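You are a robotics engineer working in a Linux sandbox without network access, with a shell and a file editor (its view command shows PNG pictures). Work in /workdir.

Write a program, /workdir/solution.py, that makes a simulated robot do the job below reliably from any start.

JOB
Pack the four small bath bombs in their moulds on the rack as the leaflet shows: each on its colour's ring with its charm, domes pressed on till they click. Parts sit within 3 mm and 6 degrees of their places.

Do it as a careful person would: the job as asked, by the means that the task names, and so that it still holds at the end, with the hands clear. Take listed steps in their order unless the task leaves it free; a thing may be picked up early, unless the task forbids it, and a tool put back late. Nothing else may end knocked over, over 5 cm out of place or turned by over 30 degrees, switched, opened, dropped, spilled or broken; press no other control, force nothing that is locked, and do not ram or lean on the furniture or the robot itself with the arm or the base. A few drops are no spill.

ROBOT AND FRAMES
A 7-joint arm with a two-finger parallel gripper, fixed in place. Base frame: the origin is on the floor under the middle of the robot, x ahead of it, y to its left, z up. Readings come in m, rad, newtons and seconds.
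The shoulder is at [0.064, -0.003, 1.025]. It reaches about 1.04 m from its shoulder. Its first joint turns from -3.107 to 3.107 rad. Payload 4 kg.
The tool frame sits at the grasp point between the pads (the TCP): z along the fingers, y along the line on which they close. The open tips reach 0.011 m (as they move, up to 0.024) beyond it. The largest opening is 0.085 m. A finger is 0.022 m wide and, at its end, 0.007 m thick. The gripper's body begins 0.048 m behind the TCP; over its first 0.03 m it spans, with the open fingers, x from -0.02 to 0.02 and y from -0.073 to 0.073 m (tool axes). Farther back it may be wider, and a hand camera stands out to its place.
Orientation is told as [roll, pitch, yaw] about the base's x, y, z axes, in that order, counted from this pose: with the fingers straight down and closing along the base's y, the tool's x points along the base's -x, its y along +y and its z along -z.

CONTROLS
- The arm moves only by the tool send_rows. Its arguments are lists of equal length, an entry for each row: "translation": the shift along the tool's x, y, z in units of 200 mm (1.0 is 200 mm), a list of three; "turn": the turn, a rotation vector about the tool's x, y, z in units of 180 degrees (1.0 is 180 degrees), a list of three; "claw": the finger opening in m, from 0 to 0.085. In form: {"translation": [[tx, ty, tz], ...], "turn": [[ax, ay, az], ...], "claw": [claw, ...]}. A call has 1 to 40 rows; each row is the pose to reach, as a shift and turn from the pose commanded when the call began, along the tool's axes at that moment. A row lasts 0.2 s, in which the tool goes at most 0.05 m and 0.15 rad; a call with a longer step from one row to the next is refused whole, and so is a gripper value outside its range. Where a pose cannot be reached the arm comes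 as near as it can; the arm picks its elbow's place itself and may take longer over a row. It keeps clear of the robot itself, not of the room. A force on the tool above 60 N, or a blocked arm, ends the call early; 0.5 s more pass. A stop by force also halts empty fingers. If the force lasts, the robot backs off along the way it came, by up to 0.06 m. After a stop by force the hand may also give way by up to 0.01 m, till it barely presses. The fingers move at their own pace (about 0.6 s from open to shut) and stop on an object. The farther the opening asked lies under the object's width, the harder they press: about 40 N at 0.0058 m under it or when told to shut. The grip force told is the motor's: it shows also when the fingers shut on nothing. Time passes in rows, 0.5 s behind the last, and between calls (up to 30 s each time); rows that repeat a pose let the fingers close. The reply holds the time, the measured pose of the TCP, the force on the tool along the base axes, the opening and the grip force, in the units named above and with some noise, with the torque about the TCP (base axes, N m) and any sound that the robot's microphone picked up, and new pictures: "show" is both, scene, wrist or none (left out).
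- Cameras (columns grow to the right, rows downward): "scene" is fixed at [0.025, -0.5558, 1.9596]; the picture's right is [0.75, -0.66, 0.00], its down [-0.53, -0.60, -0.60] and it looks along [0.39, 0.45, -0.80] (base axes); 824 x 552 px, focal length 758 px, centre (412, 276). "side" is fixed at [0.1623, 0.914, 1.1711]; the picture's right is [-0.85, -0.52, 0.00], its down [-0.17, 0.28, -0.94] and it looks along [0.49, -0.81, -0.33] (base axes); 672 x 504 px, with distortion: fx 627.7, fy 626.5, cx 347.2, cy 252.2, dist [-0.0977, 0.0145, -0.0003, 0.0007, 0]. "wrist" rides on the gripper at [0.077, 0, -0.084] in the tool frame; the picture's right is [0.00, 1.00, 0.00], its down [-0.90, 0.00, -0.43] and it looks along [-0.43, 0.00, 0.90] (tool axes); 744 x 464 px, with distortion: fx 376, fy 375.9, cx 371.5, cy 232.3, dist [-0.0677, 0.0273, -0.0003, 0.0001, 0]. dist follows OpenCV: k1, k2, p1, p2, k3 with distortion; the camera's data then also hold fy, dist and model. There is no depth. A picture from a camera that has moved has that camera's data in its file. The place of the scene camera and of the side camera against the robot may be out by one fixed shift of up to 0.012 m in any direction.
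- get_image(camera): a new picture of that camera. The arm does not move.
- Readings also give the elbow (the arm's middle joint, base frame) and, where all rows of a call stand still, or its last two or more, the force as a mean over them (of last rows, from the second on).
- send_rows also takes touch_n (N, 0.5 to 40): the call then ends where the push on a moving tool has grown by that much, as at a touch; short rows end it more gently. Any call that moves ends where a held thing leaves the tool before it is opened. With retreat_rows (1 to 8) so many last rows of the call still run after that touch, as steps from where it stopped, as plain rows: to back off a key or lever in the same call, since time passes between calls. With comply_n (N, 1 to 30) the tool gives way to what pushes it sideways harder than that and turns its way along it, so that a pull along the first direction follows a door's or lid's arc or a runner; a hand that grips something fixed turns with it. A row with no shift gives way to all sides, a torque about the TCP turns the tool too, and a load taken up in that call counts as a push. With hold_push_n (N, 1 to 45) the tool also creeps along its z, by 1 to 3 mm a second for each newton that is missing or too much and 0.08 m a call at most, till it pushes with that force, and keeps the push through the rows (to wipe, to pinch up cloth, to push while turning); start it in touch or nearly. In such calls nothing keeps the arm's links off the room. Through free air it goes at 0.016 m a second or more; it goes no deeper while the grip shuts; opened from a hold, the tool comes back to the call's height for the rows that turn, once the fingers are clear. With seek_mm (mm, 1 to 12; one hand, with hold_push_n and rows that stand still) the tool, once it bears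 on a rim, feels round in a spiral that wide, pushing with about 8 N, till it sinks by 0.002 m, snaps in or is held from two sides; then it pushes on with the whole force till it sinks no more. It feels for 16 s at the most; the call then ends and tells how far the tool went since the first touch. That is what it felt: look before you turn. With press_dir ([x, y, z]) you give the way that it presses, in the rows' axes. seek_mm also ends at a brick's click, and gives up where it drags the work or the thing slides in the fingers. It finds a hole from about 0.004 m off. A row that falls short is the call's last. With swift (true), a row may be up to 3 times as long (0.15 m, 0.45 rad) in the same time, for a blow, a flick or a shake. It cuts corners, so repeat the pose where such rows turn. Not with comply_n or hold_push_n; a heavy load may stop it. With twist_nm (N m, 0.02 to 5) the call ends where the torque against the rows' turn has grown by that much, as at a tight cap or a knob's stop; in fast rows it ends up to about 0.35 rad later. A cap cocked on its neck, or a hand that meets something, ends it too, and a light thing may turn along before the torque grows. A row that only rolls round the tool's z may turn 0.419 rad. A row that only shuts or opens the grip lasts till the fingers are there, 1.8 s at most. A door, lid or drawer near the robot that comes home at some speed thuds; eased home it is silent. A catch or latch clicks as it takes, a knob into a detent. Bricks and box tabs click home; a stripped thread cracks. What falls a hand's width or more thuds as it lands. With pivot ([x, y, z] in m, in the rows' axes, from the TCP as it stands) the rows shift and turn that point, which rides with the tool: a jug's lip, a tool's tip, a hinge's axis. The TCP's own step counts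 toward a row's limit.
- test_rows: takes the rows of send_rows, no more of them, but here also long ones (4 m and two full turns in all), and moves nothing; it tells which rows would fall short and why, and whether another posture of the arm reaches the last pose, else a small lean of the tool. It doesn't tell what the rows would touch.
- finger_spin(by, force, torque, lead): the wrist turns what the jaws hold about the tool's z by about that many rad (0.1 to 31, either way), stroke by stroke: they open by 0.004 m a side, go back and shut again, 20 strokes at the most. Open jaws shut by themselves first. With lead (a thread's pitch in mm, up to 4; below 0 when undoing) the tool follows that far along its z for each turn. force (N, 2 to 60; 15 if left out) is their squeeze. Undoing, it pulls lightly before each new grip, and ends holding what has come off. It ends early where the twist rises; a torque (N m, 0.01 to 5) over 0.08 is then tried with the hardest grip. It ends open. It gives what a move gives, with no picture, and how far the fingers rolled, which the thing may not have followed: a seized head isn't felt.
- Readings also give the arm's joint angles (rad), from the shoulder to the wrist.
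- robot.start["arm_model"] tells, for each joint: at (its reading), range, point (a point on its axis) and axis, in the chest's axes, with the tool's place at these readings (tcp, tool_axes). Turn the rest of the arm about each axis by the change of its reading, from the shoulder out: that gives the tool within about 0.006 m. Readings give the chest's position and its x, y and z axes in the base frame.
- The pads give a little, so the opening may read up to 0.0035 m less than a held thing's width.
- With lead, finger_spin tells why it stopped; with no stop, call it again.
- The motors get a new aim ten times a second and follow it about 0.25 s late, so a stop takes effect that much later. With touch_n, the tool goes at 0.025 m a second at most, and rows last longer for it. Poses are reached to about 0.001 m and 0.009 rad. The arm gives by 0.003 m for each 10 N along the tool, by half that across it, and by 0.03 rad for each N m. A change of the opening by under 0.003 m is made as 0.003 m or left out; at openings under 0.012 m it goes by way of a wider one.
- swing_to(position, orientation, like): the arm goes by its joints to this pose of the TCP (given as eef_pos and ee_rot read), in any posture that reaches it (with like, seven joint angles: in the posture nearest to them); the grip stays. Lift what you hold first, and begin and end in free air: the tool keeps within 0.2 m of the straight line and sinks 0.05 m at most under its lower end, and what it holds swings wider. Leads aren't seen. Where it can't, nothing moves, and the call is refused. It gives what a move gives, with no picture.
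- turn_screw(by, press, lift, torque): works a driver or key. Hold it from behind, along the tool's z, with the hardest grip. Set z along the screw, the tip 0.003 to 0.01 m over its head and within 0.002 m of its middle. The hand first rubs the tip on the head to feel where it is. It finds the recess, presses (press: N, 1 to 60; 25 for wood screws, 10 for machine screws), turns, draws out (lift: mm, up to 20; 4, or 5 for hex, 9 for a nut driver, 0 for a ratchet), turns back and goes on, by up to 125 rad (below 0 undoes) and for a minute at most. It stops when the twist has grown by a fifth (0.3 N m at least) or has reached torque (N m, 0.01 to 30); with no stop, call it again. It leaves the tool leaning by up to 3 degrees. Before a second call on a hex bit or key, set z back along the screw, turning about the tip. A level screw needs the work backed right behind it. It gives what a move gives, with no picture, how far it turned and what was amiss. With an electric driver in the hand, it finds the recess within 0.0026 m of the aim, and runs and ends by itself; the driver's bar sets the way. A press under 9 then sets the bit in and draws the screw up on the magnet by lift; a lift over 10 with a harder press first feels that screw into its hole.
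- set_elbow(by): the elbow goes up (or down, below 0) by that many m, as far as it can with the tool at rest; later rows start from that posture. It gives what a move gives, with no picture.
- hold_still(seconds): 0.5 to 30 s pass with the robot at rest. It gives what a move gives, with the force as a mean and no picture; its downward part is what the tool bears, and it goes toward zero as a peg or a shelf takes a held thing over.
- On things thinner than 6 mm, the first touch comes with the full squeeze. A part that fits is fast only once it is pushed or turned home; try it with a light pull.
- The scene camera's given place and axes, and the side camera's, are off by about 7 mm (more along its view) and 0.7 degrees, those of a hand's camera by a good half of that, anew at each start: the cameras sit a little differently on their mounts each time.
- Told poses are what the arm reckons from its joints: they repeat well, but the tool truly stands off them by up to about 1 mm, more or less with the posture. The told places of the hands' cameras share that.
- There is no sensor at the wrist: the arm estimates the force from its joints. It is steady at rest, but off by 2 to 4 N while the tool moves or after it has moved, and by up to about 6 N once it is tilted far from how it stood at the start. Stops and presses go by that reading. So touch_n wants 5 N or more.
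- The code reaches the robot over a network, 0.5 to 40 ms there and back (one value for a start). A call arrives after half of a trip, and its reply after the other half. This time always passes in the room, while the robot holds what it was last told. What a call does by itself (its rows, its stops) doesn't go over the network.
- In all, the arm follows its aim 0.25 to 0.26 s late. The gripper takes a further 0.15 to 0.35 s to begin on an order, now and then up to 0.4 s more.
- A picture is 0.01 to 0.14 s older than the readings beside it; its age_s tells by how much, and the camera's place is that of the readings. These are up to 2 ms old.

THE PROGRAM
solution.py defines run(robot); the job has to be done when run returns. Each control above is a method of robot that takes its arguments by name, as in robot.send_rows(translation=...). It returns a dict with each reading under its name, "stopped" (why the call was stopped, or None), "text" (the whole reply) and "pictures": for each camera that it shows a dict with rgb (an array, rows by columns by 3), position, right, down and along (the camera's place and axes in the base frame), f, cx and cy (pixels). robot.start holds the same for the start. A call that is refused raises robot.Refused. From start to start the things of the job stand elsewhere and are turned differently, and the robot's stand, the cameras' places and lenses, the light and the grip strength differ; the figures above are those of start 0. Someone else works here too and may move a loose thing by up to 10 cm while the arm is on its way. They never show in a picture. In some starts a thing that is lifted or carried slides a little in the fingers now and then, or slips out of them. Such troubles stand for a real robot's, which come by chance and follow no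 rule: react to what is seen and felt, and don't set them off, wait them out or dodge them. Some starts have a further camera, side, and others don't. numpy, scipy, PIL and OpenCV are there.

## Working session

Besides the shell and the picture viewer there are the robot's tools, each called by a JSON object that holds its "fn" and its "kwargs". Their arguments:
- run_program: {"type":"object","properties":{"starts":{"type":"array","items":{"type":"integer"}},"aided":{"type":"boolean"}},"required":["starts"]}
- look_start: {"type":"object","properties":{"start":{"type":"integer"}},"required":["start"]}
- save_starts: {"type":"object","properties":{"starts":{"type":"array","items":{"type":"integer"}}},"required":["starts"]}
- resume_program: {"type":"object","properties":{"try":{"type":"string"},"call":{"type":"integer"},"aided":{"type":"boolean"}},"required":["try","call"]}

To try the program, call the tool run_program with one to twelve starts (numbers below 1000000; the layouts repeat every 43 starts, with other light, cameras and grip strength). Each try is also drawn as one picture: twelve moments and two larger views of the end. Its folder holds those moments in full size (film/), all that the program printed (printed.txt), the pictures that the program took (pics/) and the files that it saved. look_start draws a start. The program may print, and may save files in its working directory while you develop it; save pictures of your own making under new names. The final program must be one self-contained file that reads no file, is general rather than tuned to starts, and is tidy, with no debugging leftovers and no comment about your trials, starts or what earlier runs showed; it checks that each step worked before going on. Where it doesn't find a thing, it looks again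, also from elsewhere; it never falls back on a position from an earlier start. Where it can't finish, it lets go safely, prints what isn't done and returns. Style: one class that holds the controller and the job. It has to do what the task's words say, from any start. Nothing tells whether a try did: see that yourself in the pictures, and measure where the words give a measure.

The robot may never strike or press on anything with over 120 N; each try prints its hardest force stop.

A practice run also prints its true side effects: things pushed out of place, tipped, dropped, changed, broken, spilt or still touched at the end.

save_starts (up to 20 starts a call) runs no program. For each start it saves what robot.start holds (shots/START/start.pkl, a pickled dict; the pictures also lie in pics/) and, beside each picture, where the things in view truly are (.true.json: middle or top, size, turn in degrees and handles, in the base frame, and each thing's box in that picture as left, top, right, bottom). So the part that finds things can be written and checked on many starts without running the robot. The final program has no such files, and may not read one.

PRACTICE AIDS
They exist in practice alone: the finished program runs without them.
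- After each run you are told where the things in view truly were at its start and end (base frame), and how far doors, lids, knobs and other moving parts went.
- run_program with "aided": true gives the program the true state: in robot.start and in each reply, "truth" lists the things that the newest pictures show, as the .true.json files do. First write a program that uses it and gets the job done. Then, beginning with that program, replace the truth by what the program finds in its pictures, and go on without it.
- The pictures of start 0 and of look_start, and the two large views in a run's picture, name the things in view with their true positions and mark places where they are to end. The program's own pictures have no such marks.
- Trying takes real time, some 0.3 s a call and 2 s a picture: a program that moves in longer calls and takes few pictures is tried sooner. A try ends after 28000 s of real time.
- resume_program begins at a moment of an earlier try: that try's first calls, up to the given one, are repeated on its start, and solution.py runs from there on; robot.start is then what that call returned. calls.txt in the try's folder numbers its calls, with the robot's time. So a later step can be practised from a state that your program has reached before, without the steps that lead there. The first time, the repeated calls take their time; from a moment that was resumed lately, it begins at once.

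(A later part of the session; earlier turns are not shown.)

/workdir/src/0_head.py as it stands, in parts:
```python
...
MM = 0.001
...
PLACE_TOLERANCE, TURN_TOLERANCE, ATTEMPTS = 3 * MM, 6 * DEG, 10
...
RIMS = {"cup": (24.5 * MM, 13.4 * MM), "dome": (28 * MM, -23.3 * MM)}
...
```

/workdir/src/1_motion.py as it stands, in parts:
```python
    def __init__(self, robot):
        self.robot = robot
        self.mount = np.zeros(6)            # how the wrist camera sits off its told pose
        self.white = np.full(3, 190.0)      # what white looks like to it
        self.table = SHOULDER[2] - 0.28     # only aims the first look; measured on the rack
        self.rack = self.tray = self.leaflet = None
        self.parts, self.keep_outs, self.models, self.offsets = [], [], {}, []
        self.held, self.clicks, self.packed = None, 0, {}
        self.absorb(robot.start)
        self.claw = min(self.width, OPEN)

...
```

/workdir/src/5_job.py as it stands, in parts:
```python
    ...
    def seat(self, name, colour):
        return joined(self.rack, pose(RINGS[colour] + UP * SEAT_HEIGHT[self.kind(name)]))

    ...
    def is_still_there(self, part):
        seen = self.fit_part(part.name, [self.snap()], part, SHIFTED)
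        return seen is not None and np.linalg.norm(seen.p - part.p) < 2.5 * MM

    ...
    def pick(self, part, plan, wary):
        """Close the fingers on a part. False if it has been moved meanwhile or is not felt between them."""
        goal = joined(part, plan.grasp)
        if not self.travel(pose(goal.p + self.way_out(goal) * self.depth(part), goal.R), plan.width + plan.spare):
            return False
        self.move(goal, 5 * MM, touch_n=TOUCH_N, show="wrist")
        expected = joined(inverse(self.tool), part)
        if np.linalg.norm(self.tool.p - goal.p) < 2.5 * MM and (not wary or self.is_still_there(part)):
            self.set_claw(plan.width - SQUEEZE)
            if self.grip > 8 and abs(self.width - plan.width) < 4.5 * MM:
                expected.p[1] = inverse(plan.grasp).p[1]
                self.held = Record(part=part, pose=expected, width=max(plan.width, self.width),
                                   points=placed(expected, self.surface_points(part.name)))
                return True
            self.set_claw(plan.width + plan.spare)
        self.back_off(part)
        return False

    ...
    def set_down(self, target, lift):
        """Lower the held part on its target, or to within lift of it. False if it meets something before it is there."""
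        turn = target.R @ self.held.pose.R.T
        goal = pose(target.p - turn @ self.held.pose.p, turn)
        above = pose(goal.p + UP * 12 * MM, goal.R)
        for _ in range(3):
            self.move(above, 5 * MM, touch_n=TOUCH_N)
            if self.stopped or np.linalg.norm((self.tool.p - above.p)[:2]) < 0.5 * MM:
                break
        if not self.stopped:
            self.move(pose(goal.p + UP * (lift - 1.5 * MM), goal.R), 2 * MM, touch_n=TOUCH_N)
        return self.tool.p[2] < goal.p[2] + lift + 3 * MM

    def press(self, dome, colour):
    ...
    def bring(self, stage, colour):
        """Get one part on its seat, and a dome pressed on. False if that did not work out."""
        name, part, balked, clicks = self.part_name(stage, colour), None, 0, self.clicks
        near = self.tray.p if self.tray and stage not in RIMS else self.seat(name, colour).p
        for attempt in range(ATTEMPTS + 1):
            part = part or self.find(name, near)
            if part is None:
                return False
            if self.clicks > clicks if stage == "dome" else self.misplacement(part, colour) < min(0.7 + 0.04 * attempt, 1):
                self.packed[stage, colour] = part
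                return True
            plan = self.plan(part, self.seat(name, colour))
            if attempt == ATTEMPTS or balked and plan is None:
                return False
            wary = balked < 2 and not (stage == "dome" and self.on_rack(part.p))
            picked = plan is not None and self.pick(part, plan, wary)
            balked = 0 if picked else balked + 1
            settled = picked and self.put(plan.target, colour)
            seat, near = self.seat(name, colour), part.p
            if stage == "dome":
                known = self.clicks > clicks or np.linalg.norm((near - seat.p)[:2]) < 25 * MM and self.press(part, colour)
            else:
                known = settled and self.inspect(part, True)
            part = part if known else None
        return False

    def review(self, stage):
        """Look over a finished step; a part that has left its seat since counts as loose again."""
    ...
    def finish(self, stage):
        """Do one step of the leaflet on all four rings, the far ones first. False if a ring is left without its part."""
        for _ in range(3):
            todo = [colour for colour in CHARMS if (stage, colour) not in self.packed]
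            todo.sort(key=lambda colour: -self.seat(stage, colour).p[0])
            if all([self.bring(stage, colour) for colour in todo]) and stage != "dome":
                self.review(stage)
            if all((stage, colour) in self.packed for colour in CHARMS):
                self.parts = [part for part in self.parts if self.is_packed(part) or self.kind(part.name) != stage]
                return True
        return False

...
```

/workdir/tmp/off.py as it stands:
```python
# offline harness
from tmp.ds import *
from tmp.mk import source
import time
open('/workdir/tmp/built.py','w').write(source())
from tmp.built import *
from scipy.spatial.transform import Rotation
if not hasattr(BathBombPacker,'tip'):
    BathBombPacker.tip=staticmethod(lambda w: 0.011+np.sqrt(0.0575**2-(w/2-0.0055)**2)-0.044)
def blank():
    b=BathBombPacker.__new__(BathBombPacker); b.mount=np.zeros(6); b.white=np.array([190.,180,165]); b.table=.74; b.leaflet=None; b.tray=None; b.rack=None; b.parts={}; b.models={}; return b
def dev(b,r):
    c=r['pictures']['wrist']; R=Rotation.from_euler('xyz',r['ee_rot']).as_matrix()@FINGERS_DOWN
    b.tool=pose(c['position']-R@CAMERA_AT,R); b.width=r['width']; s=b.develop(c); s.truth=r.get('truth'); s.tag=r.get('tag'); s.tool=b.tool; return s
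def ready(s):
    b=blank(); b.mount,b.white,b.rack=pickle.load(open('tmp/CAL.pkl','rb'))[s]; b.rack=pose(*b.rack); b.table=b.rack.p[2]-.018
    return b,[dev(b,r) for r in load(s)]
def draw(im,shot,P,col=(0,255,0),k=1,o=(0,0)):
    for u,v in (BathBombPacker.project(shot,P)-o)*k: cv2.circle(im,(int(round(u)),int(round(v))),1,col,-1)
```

```bash
cd /workdir && cat src/3_parts.py
```

```text
    # ------------------------------------------------------------------ the parts in pictures

    @staticmethod
    def kind(name):
        return "charm" if name in SYMMETRY else name.split()[-1]

    def spot_parts(self, name, shots, middle, radius):
        """Places within radius of middle where the shots show a part of this name, the likeliest first."""
        kind = self.kind(name)
        if kind in RIMS:
            feature, step, least, heights = "lines", 2.5 * MM, 0.3, HALF_HEIGHT[kind] + np.array([0, 4, 11, 18]) * MM
            inner = circle(*RIMS[kind], 20)
            outer = inner[::2] * [0.8, 0.8, 1]
        elif kind == "ball":
            feature, step, least, heights = name, 5 * MM, 0.55, np.array([25, 42, 65]) * MM
            inner, outer = np.vstack([circle(8 * MM, 0, 6), circle(18 * MM, 0, 10)]), circle(36 * MM, 0, 12)
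        else:
            feature, step, least, heights = name, 4 * MM, 0.4, np.array([8, 20, 35, 50, 66]) * MM
            inner, outer = circle(4 * MM, 3 * MM, 8), circle(22 * MM, 0, 10)
        spots = self.floor_spots(middle, radius, step, self.table + heights)
        spots = np.vstack([middle, spots[self.is_plausible(name, spots)]])
        total, views = 0, 0
        for shot in shots:
            inside, share = self.vote(shot, feature, spots, inner)
            seen = (share > 0.7) & ~self.behind_leaflet(shot, spots)
            total, views = total + seen * (inside - 0.6 * self.vote(shot, feature, spots, outer)[0]), views + seen
        score = total / np.maximum(views, 1) * (1 - 0.25 / np.maximum(views, 1)) - 0.5 * (spots[:, 2] - self.table)
        places = []
        while score.max() > least and len(places) < 6:
            places.append(spots[score.argmax()])
            score[np.linalg.norm((spots - places[-1])[:, :2], axis=1) < 45 * MM] = 0
        return places

    def spot_fallen(self, kind, shots, middle):
        """A cup or dome near middle at any height and lean, as it may lie after a fall; None if the shots show none."""
        spots = self.floor_spots(middle, 0.08, 3 * MM, self.table + HALF_HEIGHT[kind] + np.arange(0, 72, 4) * MM)
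        turns = rot(lean_to(self.directions(240)[:48]))
        scores = np.array([sum(np.sqrt(np.prod(self.vote(shot, "broad lines", spots, circle(*RIMS[kind], 16) @ R.T), 0))
                               for shot in shots) for R in turns])
        score, fits = scores.max(0) * self.is_plausible(kind, spots), []
        for _ in range(16):
            k = score.argmax()
            fits.append(self.fit_rim(kind, shots, pose(spots[k], turns[scores[:, k].argmax()]), LOOSE))
            score[np.linalg.norm(spots - spots[k], axis=1) < 12 * MM] = 0
        fits = [fit for fit in fits if fit and fit.support > 0.7 and self.is_plausible(kind, fit.p)]
        return max(fits, key=lambda fit: fit.agreement + fit.sure, default=None)

    def fit_part(self, name, shots, guess, spread, search=False):
        """The part's pose near a guess, or None if the shots don't show it there.

        spread says how far off the guess may be, in place and turn; with search, any turn is tried.
        """
        kind = self.kind(name)
        if kind in RIMS:
            return self.fit_rim(kind, shots, guess, spread)
        if kind == "ball":
            return self.fit_ball(name, shots, guess, spread)
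        return self.fit_charm(name, shots, guess, spread, search)

    def fit_rim(self, kind, shots, guess, spread):
        """Cups and domes show as the bright line of their rim, a cup also by its darker inside.

        In a single shot the one can pass for the other, so it takes two shots to be sure.
        """
        def fit(views, start, reaches):
            x, share = self.fit_curves(views, lambda x, _: [
                (placed(leaned(start, x), loop), *mark) for loop, *mark in curves], spread, reaches)
            return leaned(start, x), share

        curves = [(circle(*RIMS[kind], 72), "pale", "ridge")] + [(circle(*CUP_MOUTH, 72), "dark", "fall")] * (kind == "cup")
        rim, agreement = fit(shots, guess, (7, 4, 3, 2))
        supports = sorted(fit([shot], rim, (2, 2))[1] for shot in shots
                          if sample(shot.free, self.project(shot, placed(rim, curves[0][0]))).mean() > 0.3)[-2:]
        if not supports or np.mean(supports) < 0.5:
            return None
        return Record(**vars(rim), support=np.mean(supports), agreement=agreement,
                      sure=len(supports) >= len(shots[:2]) and supports[0] > 0.55)

    @staticmethod
    def ball_outline(shot, ball):
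        towards = shot.eye.p - ball.p
        sine = BALL_RADIUS / np.linalg.norm(towards)
        out = circle(np.sqrt(1 - sine ** 2), sine) @ rot(lean_to(unit(towards))).T
        return ball.p + out * np.interp(np.arcsin(out @ ball.R[:, 2]), *BALL_PROFILE)[:, None]

    def spot_hole(self, shots, centre):
        """The direction of a ball's hole, which shows as a dark disc in the shots, or None."""
        turns = rot(lean_to(self.directions(3000)))
        axes, total, views = turns[:, :, 2], 0, 0
        for shot in shots:
            inner, outer = (self.project(shot, centre + circle(radius, BALL_RADIUS, 16) @ np.swapaxes(turns, 1, 2))
                            for radius in (HOLE_RADIUS - 1.2 * MM, HOLE_RADIUS + 1.2 * MM))
            dark = self.feature(shot, "dark")
            facing = (unit(shot.eye.p - centre - BALL_RADIUS * axes) * axes).sum(1)
            seen = (facing > 0.4) & (sample(shot.free, outer).min(1) > 0.5)
            total = total + seen * np.clip(sample(dark, inner) - sample(dark, outer), -0.1, 0.15).mean(1)
            views = views + seen
        score = total / np.maximum(views, 1)
        return axes[score.argmax()] if score.max() > 0.07 else None

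    def fit_ball(self, name, shots, guess, spread):
        """A ball's place comes from its outline, its axis from its hole; a hole not seen is taken to face away."""
        def curves(x, shot):
            moved = leaned(ball, x)
            hole = placed(moved, circle(HOLE_RADIUS, BALL_RADIUS, 32))
            in_sight = axis is not None and unit(shot.eye.p - hole[0]) @ ball.R[:, 2] > 0.35
            outline = self.ball_outline(shot, moved)
            return [(outline, "contrast", "edge", outline[:, 2] > floor), (hole, "dark", "fall", in_sight)]

        x, _ = self.fit_curves(shots, lambda x, shot: [(self.ball_outline(shot, pose(guess.p + x, guess.R)), name, "fall")],
                               spread[:3], (12, 6, 4))
        centre = guess.p + x
        floor = centre[2] - 2 * MM if self.on_rack(centre) else -1.0
        axis = self.spot_hole(shots, centre)
        away = -unit(sum(unit(shot.eye.p - centre) for shot in shots))
        ball = pose(guess.p, guess.R @ rot(lean_to((away if axis is None else axis) @ guess.R)))
        x, support = self.fit_curves(shots, curves, list(spread[:3]) + [0.1] * 3, (4, 3, 2), np.append(x, [0, 0, 0]))
        ball = leaned(ball, x)
        fill = np.array([self.vote(shot, name, ball.p[None], 0.75 * (self.ball_outline(shot, ball) - ball.p))
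                         for shot in shots])
        if support < 0.45 or fill.prod(1).sum() < 0.6 * fill[:, 1].sum():
            return None
        return Record(**vars(ball), support=support, sure=axis is not None or len(shots) > 2)

    @staticmethod
    def directions(count):
        """Unit vectors spread evenly over the sphere."""
        z = 1 - 2 * np.arange(count) / (count - 1)
        angle = np.arange(count) * np.pi * (3 - np.sqrt(5))
        return np.c_[np.sqrt(1 - z * z) * np.cos(angle), np.sqrt(1 - z * z) * np.sin(angle), z]

    @staticmethod
    def charm_outline(name):
        t = np.linspace(0, 2 * np.pi, 72, endpoint=False)
        if name == "heart":
            y = 13 * np.cos(t) - 5 * np.cos(2 * t) - 2 * np.cos(3 * t) - np.cos(4 * t)
            return np.c_[12.4 * np.sin(t) ** 3, 0.775 * y + 1] * MM
        if name == "flower":
            off = wrap(t, np.pi / 3)
            radius = 8.5 * np.cos(off) + np.sqrt(4.3 ** 2 - (8.5 * np.sin(off)) ** 2)
            return np.c_[np.cos(t), np.sin(t)] * radius[:, None] * MM
        if name == "star":
            return circle(1.0, count=10)[:, 1::-1] * np.tile([13.2, 7.7], 5)[:, None] * MM
        side = np.array([(9.8, 4.3), (5, 7.6), (-0.8, 7.6), (-5.2, 5), (-8.3, 2.5), (-13, 7)])
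        return np.vstack([(12.3, 0), side, (-11.7, 0), side[::-1] * [1, -1]]) * MM

    def charm_model(self, name):
        """A charm is a plate on a peg: the plate's two edges, a map of the distance to it, and its outer points."""
        if name not in self.models:
            plate = np.zeros((501, 501), np.uint8)
            cv2.fillPoly(plate, [(self.charm_outline(name) * 1e4 + 250).round().astype(np.int32)], 255)
            plate = (cv2.GaussianBlur(plate, (0, 0), 5) > 120).astype(np.uint8)
            inside, outside = (cv2.distanceTransform(m, cv2.DIST_L2, cv2.DIST_MASK_PRECISE) for m in (plate, 1 - plate))
            outline = (cv2.findContours(plate, cv2.RETR_EXTERNAL, cv2.CHAIN_APPROX_NONE)[0][0][::10, 0] - 250) * 1e-4
            edges = [np.c_[outline, np.full(len(outline), z)] for z in (0.3 * MM, PLATE - 0.3 * MM)]
            hull = cv2.convexHull(outline.astype(np.float32), returnPoints=False).ravel()
            self.models[name] = Record(edges=edges, gaps=(outside - inside).astype(float) * 1e-4, corners=np.vstack(
                [edges[0][hull], edges[1][hull], circle(PEG_RADIUS - 0.5 * MM, -PEG_LENGTH, 12)]))
        return self.models[name]

    def charm_gaps(self, name, charm, points):
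        """Signed distances of points from a charm's plate and from its peg."""
        local = (points - charm.p) @ charm.R
        cells = np.moveaxis(local[..., 1::-1], -1, 0) * 1e4 + 250
        side = map_coordinates(self.charm_model(name).gaps, cells, order=1, mode="nearest")
        plate = corner_gap(side + 0.5 * MM, abs(local[..., 2] - PLATE / 2) - PLATE / 2 + 0.5 * MM) - 0.5 * MM
        side = np.hypot(local[..., 0], local[..., 1]) - PEG_RADIUS
        return np.stack([plate, corner_gap(side + MM, abs(local[..., 2]) - PEG_LENGTH + MM) - MM])

    def silhouette(self, shot, name, near):
        """Rays through the outline of the charm-coloured patch at a place, and which of them are its own edge."""
        centre = self.project(shot, near)
        size = 13 * MM * shot.focal[0] / np.linalg.norm(shot.eye.p - near)
        likeness = self.feature(shot, name)
        core = (cv2.circle(np.zeros_like(likeness), centre.astype(int), int(size), 1, -1) * likeness) > 0.25
        if name == "heart" and core.any():
            # The red table is only a few degrees of hue away, and the light shifts both.
            hsv = self.feature(shot, "hsv")
            limit = np.median(wrap(hsv[core, 0], 360)) + 3.5
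            likeness = self.likeness(hsv, limit - 9, *COLOURS[name][1:])
        mask = (cv2.GaussianBlur(likeness, (0, 0), 1) * shot.free > 0.5).astype(np.uint8)
        mask = cv2.morphologyEx(mask, cv2.MORPH_OPEN, cv2.getStructuringElement(cv2.MORPH_ELLIPSE, (3, 3)))
        patches = [c for c in cv2.findContours(mask, cv2.RETR_EXTERNAL, cv2.CHAIN_APPROX_NONE)[0]
                   if 0.4 < cv2.contourArea(c) / size ** 2 < 7 and cv2.pointPolygonTest(c, centre, True) > -size
                   and cv2.arcLength(c, True) < 1.4 * cv2.arcLength(cv2.convexHull(c), True)]
        if not patches:
            return None
        pixels = max(patches, key=cv2.contourArea)[:, 0].astype(float)
        pixels = (np.roll(pixels, 1, 0) + pixels + np.roll(pixels, -1, 0))[::len(pixels) // 70 + 1] / 3
        own = sample(cv2.erode(shot.free, np.ones((5, 5))), pixels) > 0.99
        return Record(shot=shot, pixels=pixels, own=own, rays=self.rays(shot, pixels[own]))

    def charm_guesses(self, name, views, near):
        """The poses whose outer points best fill the planes that touch the silhouettes."""
        normals, offsets = [0.1 * UP], [0.1 * near[2]]
        for view in views:
            for out in circle(1.0, count=14)[:, :2]:
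                k = (view.pixels @ out).argmax()
                if view.own[k]:
                    a, b = self.rays(view.shot, view.pixels[k] + np.array([[out[1], -out[0]], [-out[1], out[0]]]))
                    normals.append(unit(np.cross(b, a)))
                    offsets.append(normals[-1] @ view.shot.eye.p)
        normals = np.array(normals)
        spins = rot(np.arange(0, 360 / SYMMETRY[name], 12)[:, None] * DEG * UP)
        turns = (rot(lean_to(self.directions(200)))[:, None] @ spins).reshape(-1, 3, 3)
        corners = self.charm_model(name).corners.T.astype(np.float32)
        wanted = offsets - ((normals @ turns).astype(np.float32) @ corners).max(2)
        places = wanted @ np.linalg.pinv(normals).T
        misfit = abs(places @ normals.T - wanted).sum(1)
        guesses = []
        for _ in range(12):
            k = misfit.argmin()
            guesses.append(pose(places[k], turns[k]))
            misfit[(turns * turns[k]).sum((1, 2)) > 1 + 2 * np.cos(30 * DEG)] = np.inf
        return guesses

    def match_charm(self, name, views, guess, spread):
        """Move a charm till the silhouettes' rays graze it; a peg that points down may be hidden in a hole."""
        def misses(x):
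            return self.charm_gaps(name, nudged(guess, x), nearest)[piece, every] - x[6]

        rays = np.vstack([view.rays for view in views])
        eyes = np.vstack([np.broadcast_to(view.shot.eye.p, view.rays.shape) for view in views])
        every, x, spread = np.arange(len(rays)), np.zeros(7), np.append(spread, 0.1 * MM)
        for noise in np.array([1.5, 1.5, 1, 0.7, 0.5, 0.4, 0.4, 0.4]) * MM:
            charm = nudged(guess, x)
            depths = ((charm.p - eyes) * rays).sum(1)[:, None] + np.arange(-16, 16.1, 0.8) * MM
            points = eyes[:, None] + depths[..., None] * rays[:, None]
            gaps = self.charm_gaps(name, charm, points)
            plate, peg = gaps.min(2)
            piece = ((peg < plate) & ((abs(peg) < abs(plate)) | (tilt(charm.R) > 30 * DEG))).astype(int)
            nearest = points[every, gaps[piece, every].argmin(1)]
            x = solve(lambda y: misses(y) / noise, x, spread, 1)
        off = abs(misses(x)) / (0.4 * MM)
        return Record(**vars(nudged(guess, x)), misfit=np.log1p(off ** 2).mean(), support=(off < 2).mean())

    def sharpen_charm(self, name, views, charm, spread):
        """Fit the plate's edges that face the camera to the edges in the pictures."""
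        def in_sight(shot, edge):
            points = placed(charm, edge)
            way = points[:, None] + unit(shot.eye.p - points)[:, None] * np.arange(2, 20, 1.5)[:, None] * MM
            return self.charm_gaps(name, charm, way).min((0, 2)) > -0.1 * MM

        edges = {id(view.shot.raw): [(edge, in_sight(view.shot, edge)) for edge in self.charm_model(name).edges]
                 for view in views}
        x, _ = self.fit_curves(
            [view.shot for view in views],
            lambda x, shot: [(placed(nudged(charm, x), edge), "contrast", "edge", shown)
                             for edge, shown in edges[id(shot.raw)]], spread, (2.5, 2, 1.5, 1.5))
        return Record(**{**vars(charm), **vars(nudged(charm, x))})

    def best_match(self, name, views, guess, spread, search):
        """The charm's pose that fits these silhouettes best, with its lead over any pose that lies otherwise."""
        starts = [guess] + (self.charm_guesses(name, views, guess.p) if search else [])
        fits = [self.match_charm(name, views, start, spread) for start in starts]
        if search:
            best = min(fits, key=lambda fit: fit.misfit)
            over = rot([np.pi, 0, 0] if name == "fish" else [0, np.pi, 0])
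            fits.append(self.match_charm(name, views, pose(placed(best, PLATE * UP), best.R @ over), spread))
            for fit in fits:
                sunk = self.table - placed(fit, self.charm_model(name).corners)[:, 2].min()
                fit.misfit += max(sunk - 1.5 * MM, 0) / (10 * MM) + self.peg_doubt(name, fit, views)
        best = min(fits, key=lambda fit: fit.misfit)
        best.views = views
        best.lead = min((fit.misfit - best.misfit for fit in fits
                         if self.turn_between(name, fit.R, best.R) > 25 * DEG), default=1.0)
        return best

    def fit_charm(self, name, shots, guess, spread, search):
        """Glare or a like colour behind it can spoil a silhouette, so a poor fit is tried without each in turn."""
        views = [self.silhouette(shot, name, guess.p) for shot in shots]
        views = [view for view in views if view and view.own.sum() > 20]
        if not views:
            return None
        spread = [0.01] * 3 + [0.5] * 3 if search else spread
        best = self.best_match(name, views, guess, spread, search)
        while best.misfit > POOR_FIT and len(best.views) > 2:
            fewer = min((self.best_match(name, [view for view in best.views if view is not odd], guess, spread, search)
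                         for odd in best.views), key=lambda fit: fit.misfit)
            if fewer.misfit > 0.7 * best.misfit:
                break
            best = fewer
        best.sure = (len(best.views) >= len(shots[:2]) and best.lead > 0.15
                     and best.misfit < POOR_FIT + 0.1 * len(shots[2:]))
        return self.sharpen_charm(name, best.views, best, spread) if best.support > 0.5 else None

    def peg_doubt(self, name, charm, views):
        """A peg that points up must have the charm's colour, and its edge has to show against the plate."""
        if tilt(charm.R) < 110 * DEG:
            return 0.0
        end = placed(charm, circle(PEG_RADIUS - 0.3 * MM, -PEG_LENGTH, 24))
        core = placed(charm, circle(PEG_RADIUS - 1.5 * MM, -PEG_LENGTH, 12))
        colour = np.mean([sample(self.feature(v.shot, name), self.project(v.shot, core)).mean() for v in views])
        facing = max(views, key=lambda v: unit(charm.p - v.shot.eye.p) @ charm.R[:, 2]).shot
        edge = np.median(self.trace(facing, 1.5, end, "contrast", "edge").strength)
        return 0.5 * (1 - colour) + 0.4 * ramp(edge, 0.12, 0.05) - 0.1

    @staticmethod
    def turn_between(name, first, second, lean_weight=1.0):
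        """The least turn that takes a part from one set of axes to the other, as far as one can tell them apart."""
        relative = first.T @ second
        if name not in SYMMETRY:
            return tilt(relative)
        return np.hypot(lean_weight * tilt(relative), wrap(heading(relative), 2 * np.pi / SYMMETRY[name]))
```

```bash
cd /workdir && cat > tmp/e1.py <<'EOF'
from tmp.ed import sub
sub('src/1_motion.py',
"        self.parts, self.keep_outs, self.models, self.offsets = [], [], {}, []\n",
"        self.parts, self.keep_outs, self.snags, self.models, self.offsets = [], [], [], {}, []\n")
sub('src/5_job.py',
"        if np.linalg.norm(self.tool.p - goal.p) < 2.5 * MM and (not wary or self.is_still_there(part)):\n",
"        if np.linalg.norm(self.tool.p - goal.p) > 2.5 * MM:\n            self.snags.append(goal)\n        elif not wary or self.is_still_there(part):\n",
"        return self.tool.p[2] < goal.p[2] + lift + 3 * MM\n",
"        if self.tool.p[2] > goal.p[2] + lift + 3 * MM:\n            self.snags.append(goal)\n            return False\n        return True\n",
"        near = self.tray.p if self.tray and stage not in RIMS else self.seat(name, colour).p\n",
"        near = self.tray.p if self.tray and stage not in RIMS else self.seat(name, colour).p\n        self.snags = []\n",
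"            if attempt == ATTEMPTS or balked and plan is None:\n",
"            if attempt == ATTEMPTS or balked > (5 if plan else 0):\n",
"""            if all([self.bring(stage, colour) for colour in todo]) and stage != "dome":
                self.review(stage)
""",
"""            brought = [self.bring(stage, colour) for colour in todo]
            if not any(brought):
                break
            if all(brought) and stage != "dome":
                self.review(stage)
""")
sub('tmp/off.py',"b.parts={}; b.models={}","b.parts={}; b.snags=[]; b.models={}")
EOF
python -m tmp.e1 && python -m tmp.mk dbg && python -m tmp.smoke 020_start20 100 | tail -5; ls runs | tail -20
```

```text
1717 lines

EVENTS

packed 6 calls 101 pics 53 time 291.0

017_start29
017_start8
018_start12
018_start16
018_start4
018_start7
019_start12
019_start16
019_start4
019_start7
020_start20
020_start21
020_start23
020_start24
021_start86
021_start90
021_start92
021_start93
021_start95
021_start97
```

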